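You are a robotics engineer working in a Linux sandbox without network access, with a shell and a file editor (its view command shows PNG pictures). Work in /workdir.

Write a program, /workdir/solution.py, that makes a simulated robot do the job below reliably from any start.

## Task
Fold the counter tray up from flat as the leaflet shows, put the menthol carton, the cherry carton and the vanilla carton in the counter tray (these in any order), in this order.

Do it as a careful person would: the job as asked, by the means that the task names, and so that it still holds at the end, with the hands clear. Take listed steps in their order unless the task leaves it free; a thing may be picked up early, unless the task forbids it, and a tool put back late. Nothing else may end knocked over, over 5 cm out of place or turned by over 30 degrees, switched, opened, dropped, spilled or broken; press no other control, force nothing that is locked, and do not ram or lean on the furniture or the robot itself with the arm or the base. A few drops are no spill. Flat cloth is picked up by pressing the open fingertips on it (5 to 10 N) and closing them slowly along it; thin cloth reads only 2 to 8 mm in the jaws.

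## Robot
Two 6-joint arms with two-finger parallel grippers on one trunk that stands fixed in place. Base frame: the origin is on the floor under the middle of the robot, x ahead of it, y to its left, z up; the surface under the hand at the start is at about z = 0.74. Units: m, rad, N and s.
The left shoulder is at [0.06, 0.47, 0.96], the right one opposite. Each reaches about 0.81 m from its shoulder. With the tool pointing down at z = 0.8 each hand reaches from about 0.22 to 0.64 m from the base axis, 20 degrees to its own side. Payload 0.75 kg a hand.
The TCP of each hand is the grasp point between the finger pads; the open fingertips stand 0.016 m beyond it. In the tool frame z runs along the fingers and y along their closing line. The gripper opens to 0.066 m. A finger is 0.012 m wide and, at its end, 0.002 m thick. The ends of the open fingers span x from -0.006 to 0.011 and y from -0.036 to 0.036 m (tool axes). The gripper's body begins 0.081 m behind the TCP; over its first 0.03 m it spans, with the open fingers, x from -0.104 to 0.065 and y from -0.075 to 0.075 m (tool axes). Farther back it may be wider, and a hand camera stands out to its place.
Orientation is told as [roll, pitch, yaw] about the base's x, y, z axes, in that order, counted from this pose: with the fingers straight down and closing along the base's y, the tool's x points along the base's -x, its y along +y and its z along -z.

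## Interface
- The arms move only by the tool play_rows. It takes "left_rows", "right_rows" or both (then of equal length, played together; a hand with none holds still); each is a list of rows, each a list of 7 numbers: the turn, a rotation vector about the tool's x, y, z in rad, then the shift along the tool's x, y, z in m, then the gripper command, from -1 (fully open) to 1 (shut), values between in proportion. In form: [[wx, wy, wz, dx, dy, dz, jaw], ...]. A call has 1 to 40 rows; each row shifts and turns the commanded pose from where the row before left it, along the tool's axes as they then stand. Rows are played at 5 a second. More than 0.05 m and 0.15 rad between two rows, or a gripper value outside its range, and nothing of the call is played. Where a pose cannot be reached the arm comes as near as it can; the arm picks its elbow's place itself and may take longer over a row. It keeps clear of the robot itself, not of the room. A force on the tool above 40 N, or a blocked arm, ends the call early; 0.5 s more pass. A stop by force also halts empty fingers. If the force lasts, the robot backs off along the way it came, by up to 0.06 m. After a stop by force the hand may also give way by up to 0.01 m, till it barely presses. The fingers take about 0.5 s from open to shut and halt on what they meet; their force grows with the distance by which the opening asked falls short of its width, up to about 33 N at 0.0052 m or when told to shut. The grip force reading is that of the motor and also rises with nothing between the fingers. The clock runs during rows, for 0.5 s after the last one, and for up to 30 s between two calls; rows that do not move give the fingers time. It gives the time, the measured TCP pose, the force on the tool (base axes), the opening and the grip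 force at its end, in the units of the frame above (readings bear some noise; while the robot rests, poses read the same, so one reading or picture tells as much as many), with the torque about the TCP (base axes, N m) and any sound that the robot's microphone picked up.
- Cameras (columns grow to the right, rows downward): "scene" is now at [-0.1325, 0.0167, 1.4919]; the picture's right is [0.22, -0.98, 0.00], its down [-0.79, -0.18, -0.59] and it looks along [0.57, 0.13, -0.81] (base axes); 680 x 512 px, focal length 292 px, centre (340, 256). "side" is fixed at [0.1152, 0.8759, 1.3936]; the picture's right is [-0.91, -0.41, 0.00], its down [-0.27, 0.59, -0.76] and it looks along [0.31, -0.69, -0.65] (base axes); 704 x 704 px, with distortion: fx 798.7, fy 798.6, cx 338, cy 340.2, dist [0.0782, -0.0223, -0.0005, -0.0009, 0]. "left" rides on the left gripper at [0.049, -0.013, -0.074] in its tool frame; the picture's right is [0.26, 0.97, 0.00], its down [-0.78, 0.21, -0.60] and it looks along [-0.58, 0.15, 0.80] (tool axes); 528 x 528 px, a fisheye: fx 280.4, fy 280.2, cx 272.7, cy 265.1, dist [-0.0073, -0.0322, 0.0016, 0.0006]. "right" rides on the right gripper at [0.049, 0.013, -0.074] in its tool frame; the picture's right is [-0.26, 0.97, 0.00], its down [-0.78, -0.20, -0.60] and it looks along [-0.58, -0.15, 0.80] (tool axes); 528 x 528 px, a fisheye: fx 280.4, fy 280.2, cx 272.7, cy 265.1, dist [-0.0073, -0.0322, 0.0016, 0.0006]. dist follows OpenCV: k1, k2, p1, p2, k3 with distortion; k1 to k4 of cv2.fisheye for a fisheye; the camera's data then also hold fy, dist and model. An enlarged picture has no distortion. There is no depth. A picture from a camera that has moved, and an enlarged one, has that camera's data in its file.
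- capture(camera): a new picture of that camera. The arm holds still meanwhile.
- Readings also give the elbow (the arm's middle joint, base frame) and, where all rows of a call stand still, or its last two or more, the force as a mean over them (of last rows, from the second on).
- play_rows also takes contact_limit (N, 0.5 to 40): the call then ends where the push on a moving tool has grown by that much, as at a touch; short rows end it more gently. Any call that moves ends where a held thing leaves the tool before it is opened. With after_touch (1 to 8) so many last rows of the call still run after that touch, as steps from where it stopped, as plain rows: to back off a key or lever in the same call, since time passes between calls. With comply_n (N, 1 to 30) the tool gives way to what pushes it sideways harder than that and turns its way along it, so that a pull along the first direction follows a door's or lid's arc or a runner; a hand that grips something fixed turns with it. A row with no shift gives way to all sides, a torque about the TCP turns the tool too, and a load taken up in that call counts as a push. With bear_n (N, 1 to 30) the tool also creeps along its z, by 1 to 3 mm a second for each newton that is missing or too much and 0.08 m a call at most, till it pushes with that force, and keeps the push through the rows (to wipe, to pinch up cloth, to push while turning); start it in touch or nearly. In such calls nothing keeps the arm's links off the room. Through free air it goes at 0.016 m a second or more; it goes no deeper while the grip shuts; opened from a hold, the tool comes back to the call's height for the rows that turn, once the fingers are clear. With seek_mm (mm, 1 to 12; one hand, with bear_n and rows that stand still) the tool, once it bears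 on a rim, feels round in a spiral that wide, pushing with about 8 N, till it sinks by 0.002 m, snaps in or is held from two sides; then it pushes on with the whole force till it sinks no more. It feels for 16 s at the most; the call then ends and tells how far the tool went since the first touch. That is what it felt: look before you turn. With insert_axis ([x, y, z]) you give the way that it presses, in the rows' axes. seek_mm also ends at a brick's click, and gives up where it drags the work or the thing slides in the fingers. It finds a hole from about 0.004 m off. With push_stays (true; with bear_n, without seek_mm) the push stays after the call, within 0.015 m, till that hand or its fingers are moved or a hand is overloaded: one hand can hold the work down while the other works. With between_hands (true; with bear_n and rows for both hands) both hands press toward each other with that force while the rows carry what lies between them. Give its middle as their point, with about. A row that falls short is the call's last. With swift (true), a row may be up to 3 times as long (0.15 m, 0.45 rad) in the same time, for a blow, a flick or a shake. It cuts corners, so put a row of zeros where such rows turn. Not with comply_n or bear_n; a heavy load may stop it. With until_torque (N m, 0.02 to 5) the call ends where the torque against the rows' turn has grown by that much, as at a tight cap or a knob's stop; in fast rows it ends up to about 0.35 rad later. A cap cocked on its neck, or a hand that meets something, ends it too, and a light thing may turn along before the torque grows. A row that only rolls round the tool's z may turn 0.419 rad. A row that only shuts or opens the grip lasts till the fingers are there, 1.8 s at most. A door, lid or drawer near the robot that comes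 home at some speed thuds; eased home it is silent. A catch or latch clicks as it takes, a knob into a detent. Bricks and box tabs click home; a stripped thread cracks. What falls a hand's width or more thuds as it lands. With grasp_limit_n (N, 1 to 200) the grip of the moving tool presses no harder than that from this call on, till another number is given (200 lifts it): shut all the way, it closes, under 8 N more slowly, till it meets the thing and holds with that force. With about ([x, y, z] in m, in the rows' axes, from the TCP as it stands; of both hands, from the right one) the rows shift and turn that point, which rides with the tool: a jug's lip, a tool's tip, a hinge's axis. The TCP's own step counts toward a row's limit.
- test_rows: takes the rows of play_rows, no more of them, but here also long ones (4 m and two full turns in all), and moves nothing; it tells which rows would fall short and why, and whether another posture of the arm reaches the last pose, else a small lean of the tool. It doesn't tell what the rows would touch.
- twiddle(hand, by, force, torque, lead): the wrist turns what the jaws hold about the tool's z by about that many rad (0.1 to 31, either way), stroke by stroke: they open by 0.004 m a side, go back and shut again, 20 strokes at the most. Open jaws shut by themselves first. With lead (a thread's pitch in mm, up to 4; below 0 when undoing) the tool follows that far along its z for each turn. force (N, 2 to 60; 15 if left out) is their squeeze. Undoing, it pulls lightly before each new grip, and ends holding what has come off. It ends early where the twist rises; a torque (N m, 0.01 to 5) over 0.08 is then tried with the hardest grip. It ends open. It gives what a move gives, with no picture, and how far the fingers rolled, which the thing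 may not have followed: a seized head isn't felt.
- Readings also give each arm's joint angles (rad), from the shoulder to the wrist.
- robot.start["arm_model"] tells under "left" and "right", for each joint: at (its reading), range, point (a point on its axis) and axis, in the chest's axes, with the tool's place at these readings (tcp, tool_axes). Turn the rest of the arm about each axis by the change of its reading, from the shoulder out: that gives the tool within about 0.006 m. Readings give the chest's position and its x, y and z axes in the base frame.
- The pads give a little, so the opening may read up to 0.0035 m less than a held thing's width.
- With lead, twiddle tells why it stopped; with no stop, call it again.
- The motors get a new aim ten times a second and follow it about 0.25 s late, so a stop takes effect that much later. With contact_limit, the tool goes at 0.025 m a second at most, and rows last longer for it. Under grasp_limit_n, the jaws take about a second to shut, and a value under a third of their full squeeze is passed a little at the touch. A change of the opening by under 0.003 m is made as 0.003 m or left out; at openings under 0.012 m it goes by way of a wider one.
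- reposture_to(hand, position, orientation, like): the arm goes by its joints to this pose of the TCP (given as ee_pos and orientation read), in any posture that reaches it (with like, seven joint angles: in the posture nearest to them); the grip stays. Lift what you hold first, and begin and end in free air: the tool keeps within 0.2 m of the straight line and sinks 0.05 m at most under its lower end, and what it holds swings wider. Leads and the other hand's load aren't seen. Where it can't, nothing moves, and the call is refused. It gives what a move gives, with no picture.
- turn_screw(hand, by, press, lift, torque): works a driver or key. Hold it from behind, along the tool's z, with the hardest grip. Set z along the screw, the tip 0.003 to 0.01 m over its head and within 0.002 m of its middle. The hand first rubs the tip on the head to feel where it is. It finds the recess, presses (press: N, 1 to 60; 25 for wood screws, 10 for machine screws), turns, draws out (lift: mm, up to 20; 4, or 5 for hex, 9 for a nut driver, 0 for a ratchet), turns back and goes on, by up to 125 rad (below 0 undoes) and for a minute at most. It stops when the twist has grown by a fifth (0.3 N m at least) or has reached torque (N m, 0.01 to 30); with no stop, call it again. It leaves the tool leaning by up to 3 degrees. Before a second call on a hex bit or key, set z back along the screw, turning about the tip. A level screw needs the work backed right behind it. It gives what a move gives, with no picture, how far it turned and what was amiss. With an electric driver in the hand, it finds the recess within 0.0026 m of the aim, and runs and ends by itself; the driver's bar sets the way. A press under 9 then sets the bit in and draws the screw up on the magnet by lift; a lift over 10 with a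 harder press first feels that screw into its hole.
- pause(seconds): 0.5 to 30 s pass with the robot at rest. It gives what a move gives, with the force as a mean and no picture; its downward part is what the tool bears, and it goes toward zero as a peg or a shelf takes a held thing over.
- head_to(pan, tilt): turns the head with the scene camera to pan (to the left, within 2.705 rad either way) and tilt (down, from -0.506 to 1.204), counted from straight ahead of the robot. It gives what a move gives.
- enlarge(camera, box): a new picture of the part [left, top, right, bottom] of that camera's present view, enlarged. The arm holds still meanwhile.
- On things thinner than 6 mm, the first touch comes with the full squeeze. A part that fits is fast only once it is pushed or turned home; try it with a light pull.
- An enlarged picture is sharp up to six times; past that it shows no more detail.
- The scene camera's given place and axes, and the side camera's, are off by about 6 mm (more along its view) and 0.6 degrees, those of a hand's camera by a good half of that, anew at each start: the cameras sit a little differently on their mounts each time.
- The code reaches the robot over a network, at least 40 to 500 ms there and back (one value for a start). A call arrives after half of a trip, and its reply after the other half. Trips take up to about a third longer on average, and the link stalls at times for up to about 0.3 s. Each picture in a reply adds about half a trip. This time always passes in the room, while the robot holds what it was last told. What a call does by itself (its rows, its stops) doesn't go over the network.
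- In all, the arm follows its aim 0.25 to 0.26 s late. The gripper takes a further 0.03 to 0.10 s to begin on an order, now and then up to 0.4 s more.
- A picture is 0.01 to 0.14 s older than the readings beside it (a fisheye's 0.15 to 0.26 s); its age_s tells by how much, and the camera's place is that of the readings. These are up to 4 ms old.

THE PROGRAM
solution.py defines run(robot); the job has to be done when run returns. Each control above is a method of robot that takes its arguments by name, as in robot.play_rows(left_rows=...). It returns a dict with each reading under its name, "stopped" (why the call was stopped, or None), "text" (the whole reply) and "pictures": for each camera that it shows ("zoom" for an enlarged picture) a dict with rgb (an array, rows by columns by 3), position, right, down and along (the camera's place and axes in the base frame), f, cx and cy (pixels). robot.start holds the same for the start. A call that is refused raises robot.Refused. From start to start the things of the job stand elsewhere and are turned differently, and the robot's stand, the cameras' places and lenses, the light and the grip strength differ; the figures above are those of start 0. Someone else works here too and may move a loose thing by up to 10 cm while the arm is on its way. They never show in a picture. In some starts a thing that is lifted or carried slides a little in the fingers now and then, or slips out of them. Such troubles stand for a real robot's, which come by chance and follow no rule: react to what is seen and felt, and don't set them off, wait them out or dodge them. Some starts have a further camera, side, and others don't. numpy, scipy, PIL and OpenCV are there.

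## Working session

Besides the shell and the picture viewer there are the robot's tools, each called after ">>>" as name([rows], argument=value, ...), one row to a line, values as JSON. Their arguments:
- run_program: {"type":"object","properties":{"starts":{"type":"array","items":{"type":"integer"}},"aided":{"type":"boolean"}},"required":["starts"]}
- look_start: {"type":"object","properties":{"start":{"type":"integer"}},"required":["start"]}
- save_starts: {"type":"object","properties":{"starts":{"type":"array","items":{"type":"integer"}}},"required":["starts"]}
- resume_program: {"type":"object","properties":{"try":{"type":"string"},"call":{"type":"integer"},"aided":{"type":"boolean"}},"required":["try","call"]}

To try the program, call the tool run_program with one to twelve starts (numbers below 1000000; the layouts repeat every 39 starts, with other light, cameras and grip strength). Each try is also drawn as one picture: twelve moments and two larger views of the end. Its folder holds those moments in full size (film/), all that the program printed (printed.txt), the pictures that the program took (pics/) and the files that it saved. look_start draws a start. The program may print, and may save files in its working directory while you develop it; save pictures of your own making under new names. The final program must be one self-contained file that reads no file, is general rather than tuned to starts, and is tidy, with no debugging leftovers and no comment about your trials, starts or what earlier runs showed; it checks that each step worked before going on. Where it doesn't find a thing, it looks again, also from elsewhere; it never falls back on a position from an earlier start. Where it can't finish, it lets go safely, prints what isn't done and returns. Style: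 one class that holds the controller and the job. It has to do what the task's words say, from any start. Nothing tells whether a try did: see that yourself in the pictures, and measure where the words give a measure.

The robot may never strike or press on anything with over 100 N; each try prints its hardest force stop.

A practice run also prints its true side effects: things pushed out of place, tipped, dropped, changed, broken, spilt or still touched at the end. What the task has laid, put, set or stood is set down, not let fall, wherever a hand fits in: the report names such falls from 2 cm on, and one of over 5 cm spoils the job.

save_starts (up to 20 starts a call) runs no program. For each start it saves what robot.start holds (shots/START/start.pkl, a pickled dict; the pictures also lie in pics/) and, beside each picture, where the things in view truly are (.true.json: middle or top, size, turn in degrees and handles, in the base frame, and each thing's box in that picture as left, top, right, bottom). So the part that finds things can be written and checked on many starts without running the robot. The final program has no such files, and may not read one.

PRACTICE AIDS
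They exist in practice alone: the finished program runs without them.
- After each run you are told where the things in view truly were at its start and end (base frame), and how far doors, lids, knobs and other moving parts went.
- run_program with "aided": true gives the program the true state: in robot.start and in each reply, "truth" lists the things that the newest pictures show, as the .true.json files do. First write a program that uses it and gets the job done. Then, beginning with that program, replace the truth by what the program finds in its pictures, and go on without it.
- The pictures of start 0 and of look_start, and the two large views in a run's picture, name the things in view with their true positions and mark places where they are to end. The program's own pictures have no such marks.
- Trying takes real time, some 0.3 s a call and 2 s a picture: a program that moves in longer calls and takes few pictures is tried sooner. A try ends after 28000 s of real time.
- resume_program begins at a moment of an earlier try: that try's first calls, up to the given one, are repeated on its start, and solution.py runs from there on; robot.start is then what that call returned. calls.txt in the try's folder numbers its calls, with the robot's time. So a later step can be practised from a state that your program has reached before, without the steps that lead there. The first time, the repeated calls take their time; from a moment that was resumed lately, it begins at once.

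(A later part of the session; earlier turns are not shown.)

```bash
cd /workdir; ls
```

```text
an1.py
an2.py
an3.py
an4.py
an5.py
an6.py
an7.py
cal.pkl
ctl.py
e1.py
e10.py
e11.py
e12.py
e13.py
e14.py
e15.py
e16.py
e17.py
e18.py
e19.py
e2.py
e20.py
e21.py
e22.py
e23.py
e24.py
e25.py
e3.py
e4.py
e5.py
e6.py
e7.py
e8.py
e9.py
geo.py
kin.py
lastrun.sh
lib0.py
mk.py
mont.py
ops.py
ortho.py
patch_log.py
pics
poses.pkl
runs
shots
solution.py
start0
summ.py
v
vis0.py
```

```bash
cd /workdir; cat lib0.py kin.py vis0.py
```

```text
import numpy as np, time, json, pickle
from scipy.spatial.transform import Rotation as Rot
np.set_printoptions(precision=4, suppress=True, linewidth=200)
R0=np.diag([-1.,1,-1])
def rpy2R(o): return Rot.from_euler('xyz',o).as_matrix()@R0
def R2rpy(R): return Rot.from_matrix(R@R0).as_euler('xyz')
def rv(v): return Rot.from_rotvec(v).as_matrix()
def logR(R): return Rot.from_matrix(R).as_rotvec()
def unit(v): v=np.asarray(v,float); return v/np.linalg.norm(v)
def frame(z,y):
    z=unit(z); y=np.asarray(y,float); y=unit(y-z*(y@z)); return np.column_stack([np.cross(y,z),y,z])
class Bot:
    def __init__(s,robot):
        s.r=robot; s.last=robot.start; s.truth=robot.start.get('truth')
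        s.cmd={h:s.pose(h) for h in ('left','right')}
        s.jaw={h:1-2*s.last[h+'_finger_gap']/0.066 for h in s.cmd}
        s.jaw={h:float(np.clip(v,-1,1)) for h,v in s.jaw.items()}
    def pose(s,h): return np.array(s.last[h+'_ee_pos']),rpy2R(s.last[h+'_orientation'])
    def upd(s,r):
        if 'left_ee_pos' in r: s.last=r
        s.truth=r.get('truth')
        for l in r['text'].split('\n'):
            if not l.startswith(('t:','left_','right_','chest','head pan','left joints allow','right joints allow','taken','stops so far')) and 'times; it has' not in l: print('   >>',l)
        return r
    def show(s,tag,hs=('left','right')):
        o=f'{tag} t={s.last["t"]}'
        for h in hs:
            p,R=s.pose(h); c,C=s.cmd[h]
            o+=f' | {h[0]} p={p} e={np.round((p-c)*1000,1)} a={np.round(np.degrees(logR(R@C.T)),1)} F={s.last[h+"_force"]} g={s.last[h+"_finger_gap"]}'
        print(o)
    def play(s,paths,**kw):
        n=max(len(v) for v in paths.values())
        rows={}
        for h,v in paths.items():
            v=list(v)+[v[-1]]*(n-len(v)); p,R=s.cmd[h]; rr=[]
            for q,Q,j in v:
                rr.append([*map(float,logR(R.T@Q)),*map(float,R.T@(q-p)),float(j)]); p,R=q,Q
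            rows[h]=rr; s.cmd[h]=(p,R); s.jaw[h]=v[-1][2]
        for i in range(0,n,40):
            r=s.upd(s.r.play_rows(**{h+'_rows':rr[i:i+40] for h,rr in rows.items()},**kw))
            if r['stopped']: break
        return r
    def line(s,h,p=None,R=None,jaw=None,step=0.03,astep=0.12,n=None,frm=None):
        p0,Q0=(frm or s.cmd[h])[:2]; p=p0 if p is None else np.asarray(p,float); R=Q0 if R is None else R
        jaw=s.jaw[h] if jaw is None else jaw
        w=logR(Q0.T@R)
        n=n or max(1,int(np.ceil(max(np.linalg.norm(p-p0)/step,np.linalg.norm(w)/astep))))
        return [(p0+(p-p0)*k/n,Q0@rv(w*k/n),jaw) for k in range(1,n+1)]
    def go(s,h,p=None,R=None,jaw=None,step=0.03,astep=0.12,n=None,**kw):
        return s.play({h:s.line(h,p,R,jaw,step,astep,n)},**kw)
    def cap(s,c): return s.upd(s.r.capture(camera=c))['pictures'][c]
    def zoom(s,c,box): return s.upd(s.r.enlarge(camera=c,box=[int(b) for b in box]))['pictures']['zoom']
    def thing(s,n):
        for t in s.truth or []:
            if t['name']==n: return t
    def angles(s):
        t=s.thing('counter tray')
        return ((str(t['centre'])+f" yaw {t['yaw']} tilt {t['tilt']} ") if t else '')+' '.join(''.join(w[0] for w in t['name'].split()[2:])+f"={t['now']:.0f}" for t in sorted(s.truth,key=lambda t:t['name']) if 'now' in t)
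    def zoom_at(s,c,p,half):
        pic=s.r.start['pictures'].get(c) if not hasattr(s,'pics') or c not in s.pics else s.pics[c]
        d=np.asarray(p)-pic['position']; z=d@pic['along']
        x=pic['cx']+pic['f']*(d@pic['right'])/z; y=pic['cy']+pic['f']*(d@pic['down'])/z; w=pic['f']*half/z
        H,W=pic['rgb'].shape[:2]
        return s.zoom(c,[max(0,x-w),max(0,y-w*H/W),min(W,x+w),min(H,y+w*H/W)])
def Rx(a): c,s=np.cos(a),np.sin(a); return np.array([[1,0,0],[0,c,-s],[0,s,c]])
def Ry(a): c,s=np.cos(a),np.sin(a); return np.array([[c,0,s],[0,1,0],[-s,0,c]])
def Rz(a): c,s=np.cos(a),np.sin(a); return np.array([[c,-s,0],[s,c,0],[0,0,1]])
SG={'left':-1,'right':1}
L1=np.hypot(0.3,0.06); A1=np.arctan2(0.06,0.3); L2=0.3; L3=0.2
PERM=np.array([[0,0,1],[0,1,0],[-1,0,0.]])
QLO=np.array([-3.054,-1.815,0.035,-3.054,-1.83,-3.054]); QHI=np.array([3.054,1.2217,3.107,3.054,2.199,3.054])
def shoulder(h): return np.array([0.06,-0.47*SG[h],0.96])
def fk(h,q):
    s=SG[h]; A=Rz(s*q[0]); e=shoulder(h)+A@Ry(q[1]+A1)@[0,0,L1]; F=A@Ry(q[1]+q[2]-np.pi/2); w=e+F[:,0]*L2
    R=F@Rx(s*q[3])@Ry(q[4])@Rx(s*q[5])@PERM
    return w+L3*R[:,2],R,e,w
def ik(h,p,R):
    s=SG[h]; w=p-L3*R[:,2]-shoulder(h); az=np.arctan2(w[1],w[0]); r=np.hypot(w[0],w[1]); d=np.hypot(r,w[2])
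    if d>L1+L2-1e-4: return None
    el=np.arctan2(w[2],r); q2=np.pi/2-el-np.arccos((L1**2+d*d-L2**2)/(2*L1*d))-A1
    pit=-el+np.arccos((L2**2+d*d-L1**2)/(2*L2*d))
    G=(Rz(az)@Ry(pit)).T@R@PERM.T
    return np.array([s*az,q2,pit-q2+np.pi/2,s*np.arctan2(G[1,0],-G[2,0]),np.arccos(np.clip(G[0,0],-1,1)),s*np.arctan2(G[0,1],G[0,2])])
def q6(q7): return np.delete(np.array(q7),2)
import cv2
from scipy import ndimage as ndi
def cam_of(pic):
    return np.array(pic['position'],float), Rot.from_matrix(np.column_stack([pic['right'],pic['down'],pic['along']])).as_matrix()
def proj(pic,X):
    """camera-frame points to pixels"""
    f=pic['f']; fy=pic.get('fy',f); m=pic.get('model')
    if m=='fisheye':
        r=np.hypot(X[:,0],X[:,1])+1e-12; th=np.arctan2(r,X[:,2]); k=pic['dist']; t2=th*th
        s=th*(1+t2*(k[0]+t2*(k[1]+t2*(k[2]+t2*k[3]))))/r
        x,y=X[:,0]*s,X[:,1]*s
    else:
        x,y=X[:,0]/X[:,2],X[:,1]/X[:,2]
        if m=='radial':
            k=pic['dist']; r2=x*x+y*y; s=1+k[0]*r2+k[1]*r2*r2+k[4]*r2**3
            x,y=x*s+2*k[2]*x*y+k[3]*(r2+2*x*x),y*s+k[2]*(r2+2*y*y)+2*k[3]*x*y
    return np.column_stack([pic['cx']+f*x,pic['cy']+fy*y])
QUAD=np.array([(0,115),(112.45,115),(112.45,113),(144,111),(168.9,97.3),(168.9,68.3),(168.9,59.3),(226,56.3),(226,0)])/1000
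SLOT=np.array([(106.2,19.8),(106.2,45.4),(110.8,45.4),(110.8,19.8),(106.2,19.8)])/1000
def outline(step=0.004):
    P=[];N=[]
    for poly,sg in ((QUAD,1),(SLOT,-1)):
        for a,b in zip(poly[:-1],poly[1:]):
            L=np.linalg.norm(b-a); n=int(L/step)
            d=(b-a)/L
            for k in range(n):
                p=a+(b-a)*(k+0.5)/n
                if p[0]>0.225 and 0.018<p[1]<0.047: continue
                for su in(1,-1):
                    for sv in(1,-1):
                        P.append([su*p[0],sv*p[1],0.003]); N.append([-su*d[1]*sg,sv*d[0]*sg,0])
    return np.array(P),np.array(N)
def samp(im,uv): return ndi.map_coordinates(im,[uv[...,1],uv[...,0]],order=1,mode='constant',cval=np.nan)
def fit_flat(pic,c,Rc,ranges=(30,20,12,8,5,4,3,3),dbg=None):
    """camera pose (c,Rc) in the tray frame"""
    rgb=pic['rgb'].astype('f4'); T=cv2.GaussianBlur(rgb[...,1]-rgb[...,0],(0,0),0.8); L=cv2.GaussianBlur(rgb.mean(2),(0,0),0.8)
    P,N=outline()
    lvl=np.percentile(T[T>15],50) if (T>15).sum()>100 else 30; tab=np.percentile(L,80)
    for rg in ranges:
        X=(P-c)@Rc; uv=proj(pic,X); tn=np.cross(N,[0,0,1]); t=proj(pic,(P+tn*1e-3-c)@Rc)-uv; t/=np.linalg.norm(t,axis=1)[:,None]
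        n=np.column_stack([t[:,1],-t[:,0]]); n*=np.sign(((proj(pic,(P+N*1e-3-c)@Rc)-uv)*n).sum(1))[:,None]
        s=np.arange(-rg-4,rg+4.1,0.5); S=uv[:,None]+s[None,:,None]*n[:,None]
        a=samp(T,S); l=samp(L,S)
        g=np.nan_to_num(a[:,6:-10]-a[:,10:-6]); ok=(a[:,:-16]>0.5*lvl)&(np.maximum(l[:,16:],l[:,13:-3])>0.6*tab)
        g=g*ok; ss=s[8:-8]
        k=np.argmax(g*(1-0.3*np.abs(ss)/rg),1); i=np.arange(len(k)); good=(g[i,k]>0.35*lvl)&(k>0)&(k<len(ss)-1)&(X[:,2]>0.25*np.linalg.norm(X,axis=1))
        km=np.clip(k,2,len(ss)-3); ww=np.stack([g[i,km+d] for d in range(-2,3)],1); ww=np.maximum(ww-0.6*ww.max(1,keepdims=True),0)+1e-9
        off=ss[km]+0.5*(ww*np.arange(-2,3)).sum(1)/ww.sum(1)
        tgt=uv+off[:,None]*n
        for it in range(3):
            res=lambda d:((proj(pic,(P[good]-c-d[:3])@(rv(d[3:])@Rc))-tgt[good])*n[good]).sum(1)
            r=res(np.zeros(6)); J=np.column_stack([(res(np.eye(6)[j]*1e-5)-r)/1e-5 for j in range(6)])
            sc=max(0.5,rg/5); w=1/(1+(r/sc)**2)
            H=J.T@(J*w[:,None])/sc**2+np.diag([1/0.01**2]*3+[1/0.05**2]*3)
            d=-np.linalg.solve(H,J.T@(w*r)/sc**2); c=c+d[:3]; Rc=rv(d[3:])@Rc
    if dbg is not None:
        im=pic['rgb'][...,::-1].copy()
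        for p,g_ in zip(proj(pic,(P-c)@Rc),good): cv2.circle(im,tuple(np.round(p).astype(int).tolist()),1,(0,0,255) if g_ else (255,0,0),-1)
        dbg.append(im)
    return c,Rc,int((np.abs(r)<1.2).sum()),float(np.median(np.abs(r))),np.sqrt(np.diag(np.linalg.inv(H)))
```

```bash
cd /workdir; cat ctl.py; cat ops.py; cat mk.py; cat patch_log.py
```

```text
from scipy.optimize import least_squares
Z=np.array([0,0,1.]); TABLE=0.74
def grav(h,q):
    def E(q):
        p,R,e,w=fk(h,q); return 9.81*(0.8*e[2]*0.6+0.9*(e[2]+w[2])/2+0.9*(w+0.085*R[:,2]-0.012*R[:,0])[2])
    e0=E(q); return np.array([(E(q+d*1e-6)-e0)/1e-6 for d in np.eye(6)])
def jac(h,q):
    p,R,_,_=fk(h,q); J=[]
    for d in np.eye(6):
        p2,R2,_,_=fk(h,q+d*1e-6); W=R2@R.T; J.append(np.r_[p2-p,W[2,1],W[0,2],W[1,0]]/1e-6)
    return np.array(J).T
def finger_edges(gap):
    P=[];T=[];N=[]; y=gap/2
    for sg in(-1,1):
        for p0,d,ts,n in (((.008,y+.0021,.01575),(.204,.422,-1),np.linspace(.003,.028,12),(0,1,0)),((.008,y,.01575),(-.0098,0,0),np.linspace(.2,.8,5),(0,-1,0)),((-.0018,y,.01575),(-.352,.096,-1),np.linspace(.004,.05,12),(0,-1,0))):
            for k in ts: P.append((np.array(p0)+k*np.array(d))*[1,sg,1]); T.append(unit(d)*[1,sg,1]); N.append(np.array(n)*[1,sg,1])
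    return np.array(P),np.array(T),np.array(N)
def fit_mount(pic,gap,c,Rc):
    P,T,N=finger_edges(gap); L=cv2.GaussianBlur(pic['rgb'].astype('f4').max(2),(0,0),0.7); x=np.zeros(6)
    px=lambda P,x:proj(pic,(P-c-x[:3])@(rv(x[3:])@Rc))
    Pi=np.zeros((6,6)); Pi[:3,:3]=Rc@np.diag(1/np.array([.003,.003,.006])**2)@Rc.T; Pi[3:,3:]=np.eye(3)/.004**2
    for rg in (25,20,12,8,4,3):
        uv=px(P,x); t=px(P+T*1e-4,x)-uv; t/=np.linalg.norm(t,axis=1)[:,None]; n=np.c_[t[:,1],-t[:,0]]; n*=np.sign(((px(P+N*1e-4,x)-uv)*n).sum(1))[:,None]
        s=np.arange(-rg-3,rg+3.1,0.5); a=np.nan_to_num(samp(L,uv[:,None]+s[None,:,None]*n[:,None]))
        g=(a[:,8:-4]-a[:,4:-8])*(a[:,:-12]<75); ss=s[6:-6]; k=np.clip(g.argmax(1),2,len(ss)-3); i=np.arange(len(k))
        ww=np.stack([g[i,k+d] for d in range(-2,3)],1); ww=np.maximum(ww-0.6*ww.max(1,keepdims=True),0)+1e-9
        tg=uv+(ss[k]+0.5*(ww*np.arange(-2,3)).sum(1)/ww.sum(1))[:,None]*n; ok=g[i,k]>15; sc=max(0.5,rg/8)
        for it in range(3):
            res=lambda x:((px(P,x)-tg)*n).sum(1)/sc
            r=res(x); J=np.column_stack([(res(x+d*1e-6)-r)/1e-6 for d in np.eye(6)]); w=ok/(1+r*r)
            H=J.T@(J*w[:,None])+Pi; x=x-np.linalg.solve(H,J.T@(w*r)+Pi@x)
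    return x,H,int((ok&(np.abs(r)<2)).sum())
class Stop(Exception): pass
class Arm:
    def __init__(s,h,start):
        s.h=h; s.off=np.zeros(6); s.mx=np.zeros(6); s.jaw=-1.
        p,R=np.array(start[h+'_ee_pos']),rpy2R(start[h+'_orientation']); c,Rc=cam_of(start['pictures'][h])
        s.mount=(R.T@(c-p),R.T@Rc); s.read(start); s.qc=s.q.copy(); s.qd=s.q.copy()
        s.bias=np.array([[0,0,0,3,2,-2],[0]*6],float).T*1e-3
        s.cov=np.array([np.diag([a,b])**2 for a,b in zip((2,3,3,3,3,4),(1,2,1.5,1,1,1))])*1e-6
    def read(s,r):
        h=s.h; s.rp,s.rR=np.array(r[h+'_ee_pos']),rpy2R(r[h+'_orientation']); s.q=ik(h,s.rp,s.rR); s.gap=r[h+'_finger_gap']; s.F=np.array(r[h+'_force']); s.grip=r[h+'_finger_force']
    def pose(s,q=None): return fk(s.h,(s.q if q is None else q)+s.off)[:2]
    def want(s): return s.pose(s.qd)
    def cam(s,q=None,off=None,mx=None):
        mx=s.mx if mx is None else mx
        p,R=fk(s.h,(s.q if q is None else q)+(s.off if off is None else off))[:2]
        return p+R@(s.mount[0]+mx[:3]),R@rv(mx[3:])@s.mount[1]
    def band(s,q,tau=0):
        G=grav(s.h,q)+tau
        return (np.array([7,2.8,2.2,9,8,30])*G)*1e-3+s.bias[:,0],(np.array([3,10,3,3,4,3])+np.array([1,1.3,1.1,1,1,0])*np.abs(G))*1e-3+s.bias[:,1]
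    def plan(s,path,free):
        q=(s.q if free else s.qd).copy(); qc=s.qc.copy(); rows=[]; s.run=np.zeros(6); s.travel=0
        for p,R,jaw,*ex in path:
            qd=ik(s.h,p,R)
            if qd is None: raise Stop('out of reach %s %s'%(s.h,p))
            qd=qd-s.off; tau=jac(s.h,qd).T@np.r_[ex[0],np.cross(ex[1]-p,ex[0])] if ex else np.zeros(6)
            c,f=s.band(qd,tau); d=qd-q; d=np.where(np.abs(d)>4e-4,d,(tau-getattr(s,'tau',0))*1e-3*(np.abs(tau-getattr(s,'tau',0))>0.4)); s.tau=tau; mv=np.abs(d)>4e-4; s.travel+=np.abs(d).max()
            s.run=np.where(mv,np.where(d*s.run>0,s.run+d,d),s.run)
            q=np.where(mv,qd,q); qn=np.where(mv,qd+c+np.sign(d)*f,np.clip(qc,q+c-f,q+c+f))
            if (qn>QHI).any() or (qn<QLO).any(): print('LIMIT',s.h,qn); qn=np.clip(qn,QLO,QHI)
            rows.append((qn,jaw)); qc=qn
        s.qd=qd
        return rows
    def learn(s):
        c,f=s.band(s.q); e=s.qc-s.q; s.res=e-c-np.sign(s.run)*f
        for j in range(6):
            s.cov[j,0,0]+=min(s.travel,1)*0.003**2
            if abs(s.run[j])>0.012 and abs(s.res[j])<0.02:
                a=np.array([1,np.sign(s.run[j])]); k=s.cov[j]@a/(a@s.cov[j]@a+0.002**2); s.bias[j]+=k*s.res[j]; s.cov[j]-=np.outer(k,a@s.cov[j])
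def lin(a,b,jaw,step=0.03,astep=0.11,n=None):
    w=logR(a[1].T@b[1]); n=n or max(1,int(np.ceil(max(np.linalg.norm(b[0]-a[0])/step,np.linalg.norm(w)/astep))))
    return [(a[0]+(b[0]-a[0])*k/n,a[1]@rv(w*k/n),jaw) for k in range(1,n+1)]
def jaw_of(gap): return float(np.clip(1-2*gap/0.066,-1,1))
def tcp(tip,R,y=0.): return np.asarray(tip)-R@[0.003,y,0.01575]
class Ctl:
    def __init__(s,robot,state=None):
        s.r=robot; s.truth=robot.start.get('truth'); s.last=robot.start
        s.n=0
        if state:
            s.__dict__.update(state); s.arm={}
            for h,d in state['arm'].items(): s.arm[h]=Arm.__new__(Arm); s.arm[h].__dict__.update(d)
            return
        s.pics={c:{**p,'rgb':np.zeros(p['rgb'].shape[:2]+(0,))} for c,p in robot.start['pictures'].items()}
        s.arm={h:Arm(h,robot.start) for h in SG}; s.views=[]; s.mfit={}
        for h,a in s.arm.items():
            x,H,n=fit_mount(robot.start['pictures'][h],a.gap,*a.mount); a.mx=x; s.mfit[h]=(x,np.linalg.cholesky(H).T); print('mount',h,np.round(x*1e3,1),n)
        for h,a in s.arm.items():
            p=np.array([0.34,-0.25*SG[h],1.02]); a.qc=ik(h,p,R0)
            s.upd(robot.reposture_to(hand=h,position=p.tolist(),orientation=[0,0,0],like=np.insert(a.qc,2,0).tolist())); a.qd=a.q.copy()
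    def mark(s,tag): s.save(f'state_{tag}.pkl'); print('MARK',tag,s.n)
    def save(s,name='state.pkl'):
        d={k:v for k,v in s.__dict__.items() if k not in('r','truth','last','arm')}; d['arm']={h:a.__dict__ for h,a in s.arm.items()}; pickle.dump(d,open(name,'wb'))
    def upd(s,r):
        s.n+=1
        if 'left_ee_pos' in r:
            s.last=r
            for a in s.arm.values(): a.read(r)
        s.truth=r.get('truth')
        for l in r['text'].split('\n'):
            if not l.startswith(('t:','left_','right_','chest','head pan','left joints allow','right joints allow','taken','stops so far')) and 'times; it has' not in l: print('   >>',l)
        return r
    def play(s,paths,free=True,**kw):
        n=max(len(v) for v in paths.values()); P={h:s.arm[h].plan(list(v)+[v[-1]]*(n-len(v)),free) for h,v in paths.items()}
        rows={h:[] for h in P}; prev={h:s.arm[h].qc for h in P}
        for k in range(n):
            A={h:fk(h,prev[h])[:2] for h in P}; B={h:fk(h,P[h][k][0])[:2] for h in P}; m=max(len(lin(A[h],B[h],0,0.049,0.148)) for h in P)
            for h in P:
                p,R=A[h]
                for p2,R2,j in lin(A[h],B[h],P[h][k][1],n=m): rows[h].append([*map(float,logR(R.T@R2)),*map(float,R.T@(p2-p)),float(j)]); p,R=p2,R2
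                prev[h]=P[h][k][0]; s.arm[h].jaw=P[h][k][1]
        for h in P: s.arm[h].qc=prev[h]
        for i in range(0,len(rows[h]),40):
            r=s.upd(s.r.play_rows(**{h+'_rows':rr[i:i+40] for h,rr in rows.items()},**kw))
            if r['stopped']:
                for h in P: a=s.arm[h]; a.qc=a.q.copy(); a.qd=a.q.copy(); a.tau=0
                return r
        if free:
            for h in P: s.arm[h].learn()
        return r
    def to(s,h,p=None,R=None,jaw=None,step=0.03,astep=0.11,n=None):
        a=s.arm[h]; w=a.want(); return lin(w,(w[0] if p is None else np.asarray(p,float),w[1] if R is None else R),a.jaw if jaw is None else jaw,step,astep,n)
    def jto(s,h,p,R,jaw=None):
        a=s.arm[h]; q0=a.qd+a.off; q1=ik(h,p,R); n=int(np.ceil(np.abs(q1-q0).max()/0.09))+1; w=a.want()[0]
        return [(w+(p-w)*k/n,fk(h,q0+(q1-q0)*k/n)[1],a.jaw if jaw is None else jaw) for k in range(1,n+1)]
    def go(s,h,p=None,R=None,jaw=None,step=0.03,astep=0.11,n=None,free=True,**kw): return s.play({h:s.to(h,p,R,jaw,step,astep,n)},free,**kw)
    def cap(s,c): return s.upd(s.r.capture(camera=c))['pictures'][c]
    def zoom(s,c,box): return s.upd(s.r.enlarge(camera=c,box=[int(b) for b in box]))['pictures']['zoom']
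    thing=Bot.thing; angles=Bot.angles; zoom_at=Bot.zoom_at
    def show(s,tag,hs=SG):
        o=f'{tag} t={s.last["t"]}'
        for h in hs:
            a=s.arm[h]; p,R=a.pose(); c,C=a.want(); tip=s.loc(p+R@[0.003,0,0.01575])*1e3
            o+=f' | {h[0]} tip={np.round(tip,1)} e={np.round((p-c)*1000,1)} a={np.degrees(np.linalg.norm(logR(R@C.T))):.1f} F={a.F} g={a.gap*1e3:.1f} {a.grip}'
        print(o)
    def W(s,u,v,z): return np.array([s.tray[0],s.tray[1],TABLE])+Rz(s.tray[2])@[u,v,z]
    def D(s,u,v,z): return Rz(s.tray[2])@[u,v,z]
    def loc(s,p): return Rz(s.tray[2]).T@(p-s.W(0,0,0))
    def view(s,h):
        pic=s.cap(h); a=s.arm[h]; c,Rc=a.cam(); T=Rz(s.tray[2])
        c2,R2,n,med,sd=fit_flat(pic,s.loc(c),T.T@Rc); print('view',h,n,round(med,2),np.round((c2-s.loc(c))*1e3,1))
        if n>90: s.views.append((h,a.q.copy(),c2,R2))
    def solve(s):
        def f(x):
            o=[]; T=Rz(x[26]); C=np.array([x[24],x[25],TABLE])
            for h,q,c,Rc in s.views:
                k=12*(h=='right'); p,R=s.arm[h].cam(q,x[k:k+6],x[k+6:k+12]); o+=[*(T.T@(p-C)-c)/0.001,*logR(T.T@R@Rc.T)/0.004]
            for k,h in zip((0,12),SG): o+=[*x[k:k+6]/np.array([.015,.015,.015,.04,.04,.04]),*s.mfit[h][1]@(x[k+6:k+12]-s.mfit[h][0])]
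            return np.r_[o,(x[24:]-s.tray)/0.02]
        r=least_squares(f,np.r_[np.concatenate([np.r_[a.off,a.mx] for a in s.arm.values()]),s.tray]); x=r.x
        for k,a in zip((0,12),s.arm.values()): a.off=x[k:k+6]; a.mx=x[k+6:k+12]; print('off',np.round(np.degrees(a.off),2),np.round(a.mx*1e3,1))
        s.tray=x[24:]; print('tray',s.tray,'res',np.round(r.fun[:6*len(s.views)].reshape(-1,6).std(0),2))
    def calibrate(s):
        t=s.thing('counter tray'); s.tray=np.array([*t['centre'][:2],np.radians(t['yaw'])%np.pi])
        for u,v,z,yaw,tilt in ((0.15,0,0.13,0,0.1),(0.14,0.03,0.09,0.8,0.3),(0.15,-0.03,0.1,1.6,0.1),(0.15,0.03,0.1,-0.5,0.3)):
            s.play({h:s.jto(h,s.W(-SG[h]*u,v,z),Rx(SG[h]*tilt)@Rz(SG[h]*yaw)@R0) for h in SG}); s.show('cal')
            for h in SG: s.view(h)
            s.solve()
    def touch(s,h,z,n=0,step=0.001):
        """lower until the hand stops following"""
        a=s.arm[h]; p=a.want()[0]; F0=a.F[2]
        for i in range(15):
            s.go(h,p-Z*step*(i+1),free=False); s.show('  touch',[h])
            if a.F[2]-F0>z: return
    def press(s,h,tip,R,F,y=0.,jaw=None):
        a=s.arm[h]; s.go(h,tcp(tip+Z*0.008,R,y),R,jaw,step=0.012)
        s.go(h,tcp(tip-Z*0.003,R,y),R,step=0.004,free=False); s.show('  touch',[h])
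        a.qd=a.q.copy(); p,R=a.pose(); pt=p+R@[0.003,y,0.01575]
        s.play({h:[(p,R,a.jaw,-Z*F*k,pt) for k in (0.5,1)]},free=False); s.show('  press',[h])
        return pt
    def tray_now(s):
        t=s.thing('counter tray'); return np.array([*t['centre'][:2],np.radians(t['yaw'])%np.pi])

def run(robot):
    try: job(Ctl(robot,STATE))
    except Stop as e: print('STOP',e)

def look(b,tag,hs=SG,at=(0,0.02,0.03),half=0.2,pic=False):
    b.show(tag,hs)
    if pic=='side': b.zoom_at('side',b.W(*at),half)
    elif pic: b.cap(pic)
    print('     ',' '.join(w for w in b.angles().split() if not w.endswith(('=0','=-0'))))
def lean(b,du,dv,y):
    return frame(-b.D(np.tan(np.radians(du)),np.tan(np.radians(dv)),1),b.D(*y))
def tipzoom(b,h,y,half=40):
    a=b.arm[h]; pic=b.pics[h]; c,Rc=a.mount; uv=proj(pic,((np.array([[0.003,y,0.01575]])-c-a.mx[:3])@(rv(a.mx[3:])@Rc)))[0]
    return b.zoom(h,[uv[0]-half,uv[1]-half,uv[0]+half,uv[1]+half])
def peek(b,h,P,half=45):
    c,Rc=b.arm[h].cam(); uv=proj(b.pics[h],((np.array([P])-c)@Rc))[0]
    return b.zoom(h,[uv[0]-half,uv[1]-half,uv[0]+half,uv[1]+half])
def resync(b):
    b.play({h:b.to(h,b.arm[h].want()[0]+Z*0.05) for h in SG})
    for h,a in b.arm.items():
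        a.qc=a.q.copy(); p,R=fk(h,a.qc)[:2]
        b.upd(b.r.reposture_to(hand=h,position=p.tolist(),orientation=R2rpy(R).tolist(),like=np.insert(a.qc,2,0).tolist())); a.qd=a.q.copy(); a.tau=0
VC=0.0614; LW=0.0536
def D_(x): return np.radians(x)
def tool(b,out,a,side=0,cam=None):
    """fingers close along out; body leans outward by a deg and toward cam by side deg; D405 toward cam"""
    out=b.D(*out); cam=b.D(*cam); a=D_(a); z=-(out*np.sin(a)+Z*np.cos(a)); y=out*np.cos(a)-Z*np.sin(a)
    sy=1 if np.cross(y,z)@cam<0 else -1
    z=z*np.cos(D_(side))-cam*np.sin(D_(side))
    return frame(z,sy*y),sy
def jaws(b,h,val,n=1,**kw):
    b.arm[h].jaw=val; return b.upd(b.r.play_rows(**{h+'_rows':[[0,0,0,0,0,0,float(val)]]*n},**kw))
def press(b,h,tip,R,F,y=0.):
    a=b.arm[h]; b.go(h,tcp(tip+Z*0.009,R,y),R,step=0.012); b.go(h,tcp(tip-Z*0.002,R,y),R,step=0.004,free=False)
    a.qd=a.q.copy(); p,R=a.pose(); pt=p+R@[0.003,y,0.01575]; f=F
    for i in range(3):
        b.play({h:[(p,R,a.jaw,-Z*f*k,pt) for k in ((0.5,1) if i==0 else (1,))]},free=False); b.show('  press',[h])
        if a.F[2]>F-2: break
        f+=F-a.F[2]
    return pt,f
def wall(b,sv,h1,h2):
    s1,s2=-SG[h1],-SG[h2]; u1,u2=s1*0.065,s2*0.085; out=(0,sv,0); A=b.arm[h1]; B=b.arm[h2]
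    R1,y1=tool(b,out,-2.3,0,(s1,0,0)); a2=16; sd=8; R2,y2=tool(b,out,a2,sd,(s2,0,0)); g=0.04
    def P(v,z,g=g): return (tcp(b.W(u2,sv*v,z),R2,y2*g/2),R2,jaw_of(g))
    tip=b.W(u1,sv*0.053,0.003)
    b.play({h1:b.jto(h1,tcp(tip+Z*0.06,R1,-y1*.033),R1,-1),h2:b.jto(h2,*P(0.124,0.06))})
    b.play({h2:b.to(h2,P(0.124,0.018)[0],step=0.012)})
    pt,f=press(b,h1,tip,R1,24,-y1*.033)
    jaws(b,h1,1,2,grasp_limit_n=9); look(b,'closed')
    g1=A.gap; p,R=A.pose(); A.qd=A.q.copy(); piv=p+R@[0.003,-y1*g1/2,0.01575]
    b.play({h1:[(tcp(piv,R,-y1*g1/2),R,1,-Z*f,piv) for R in [tool(b,out,x,0,(s1,0,0))[0] for x in np.linspace(-2.3,-17,7)[1:]]]},free=False); look(b,'tilted',pic='side')
    b.mark(f'tilt{sv}'); b.tray=b.tray_now()
    b.play({h2:[P(0.123,0.012),P(0.121,0.008),P(0.115,0.008),P(0.110,0.008)]},free=False,grasp_limit_n=200); look(b,'under')
    jaws(b,h1,jaw_of(min(0.066,g1+0.004)),2,grasp_limit_n=200); look(b,'let go')
    r=0.047; p=8
    for x in (20,35,50):
        b.play({h2:[P(VC+r*np.cos(D_(y)),0.003+r*np.sin(D_(y))) for y in np.linspace(p,x,4)[1:]]},free=False); p=x; look(b,f'lift {x}')
    b.mark(f'lift{sv}')
    def C(a,rho=0.02,g=0,F=0):
        R=tool(b,out,a,sd,(s2,0,0))[0]; t=b.W(u2,sv*(VC+rho*np.sin(D_(a))),0.003+rho*np.cos(D_(a))); return (tcp(t,R),R,jaw_of(g),-Z*F,t)
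    p0=B.want()[0]; p1=C(a2)[0]
    b.play({h2:[(p0+(p1-p0)*k,R2,jaw_of(g*(1-0.5*k))) for k in (.25,.5,.75,1)]+[C(a2,g=0.012),C(a2),C(a2)]},free=False); look(b,'fork',pic='side')
    b.play({h1:b.to(h1,A.want()[0]+Z*0.09,step=0.02)+[(b.W(s1*0.2,0,0.14),R1,-1)]}); look(b,'holder off'); b.mark(f'fork{sv}')
    p=a2
    for x in (0,-15,-30,-42):
        b.play({h2:[C(y,F=6) for y in np.linspace(p,x,4)[1:]]},free=False); p=x; look(b,f'over {x}',[h2],pic='side' if x==-42 else 0)
    b.play({h2:[C(y) for y in np.linspace(p,15,10)[1:]]+[C(15,g=0.025)]*2+[C(15,r_,0.025) for r_ in (.04,.06,.08,.1)]},free=False); look(b,'done',[h2],pic='side')
    b.tray=b.tray_now(); b.mark(f'wall{sv}')
import sys,base64,pickle,glob
# mk.py exp.py [run-prefix tag]
src=''.join(open(f).read() for f in ('patch_log.py','lib0.py','kin.py','vis0.py','ctl.py','ops.py',sys.argv[1]))
st='None'
if len(sys.argv)>2:
    d=glob.glob(f'runs/{sys.argv[2]}*')[0]; raw=open(f'{d}/state_{sys.argv[3]}.pkl','rb').read(); print(d,'call',pickle.loads(raw)['n'])
    st=f'pickle.loads(__import__("base64").b64decode({base64.b64encode(raw)!r}))'
open('solution.py','w').write(src+f'\nSTATE={st}\n')
_LOG=open('log.txt','w')
_print=print
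def print(*a): _print(*a,file=_LOG,flush=True)
```

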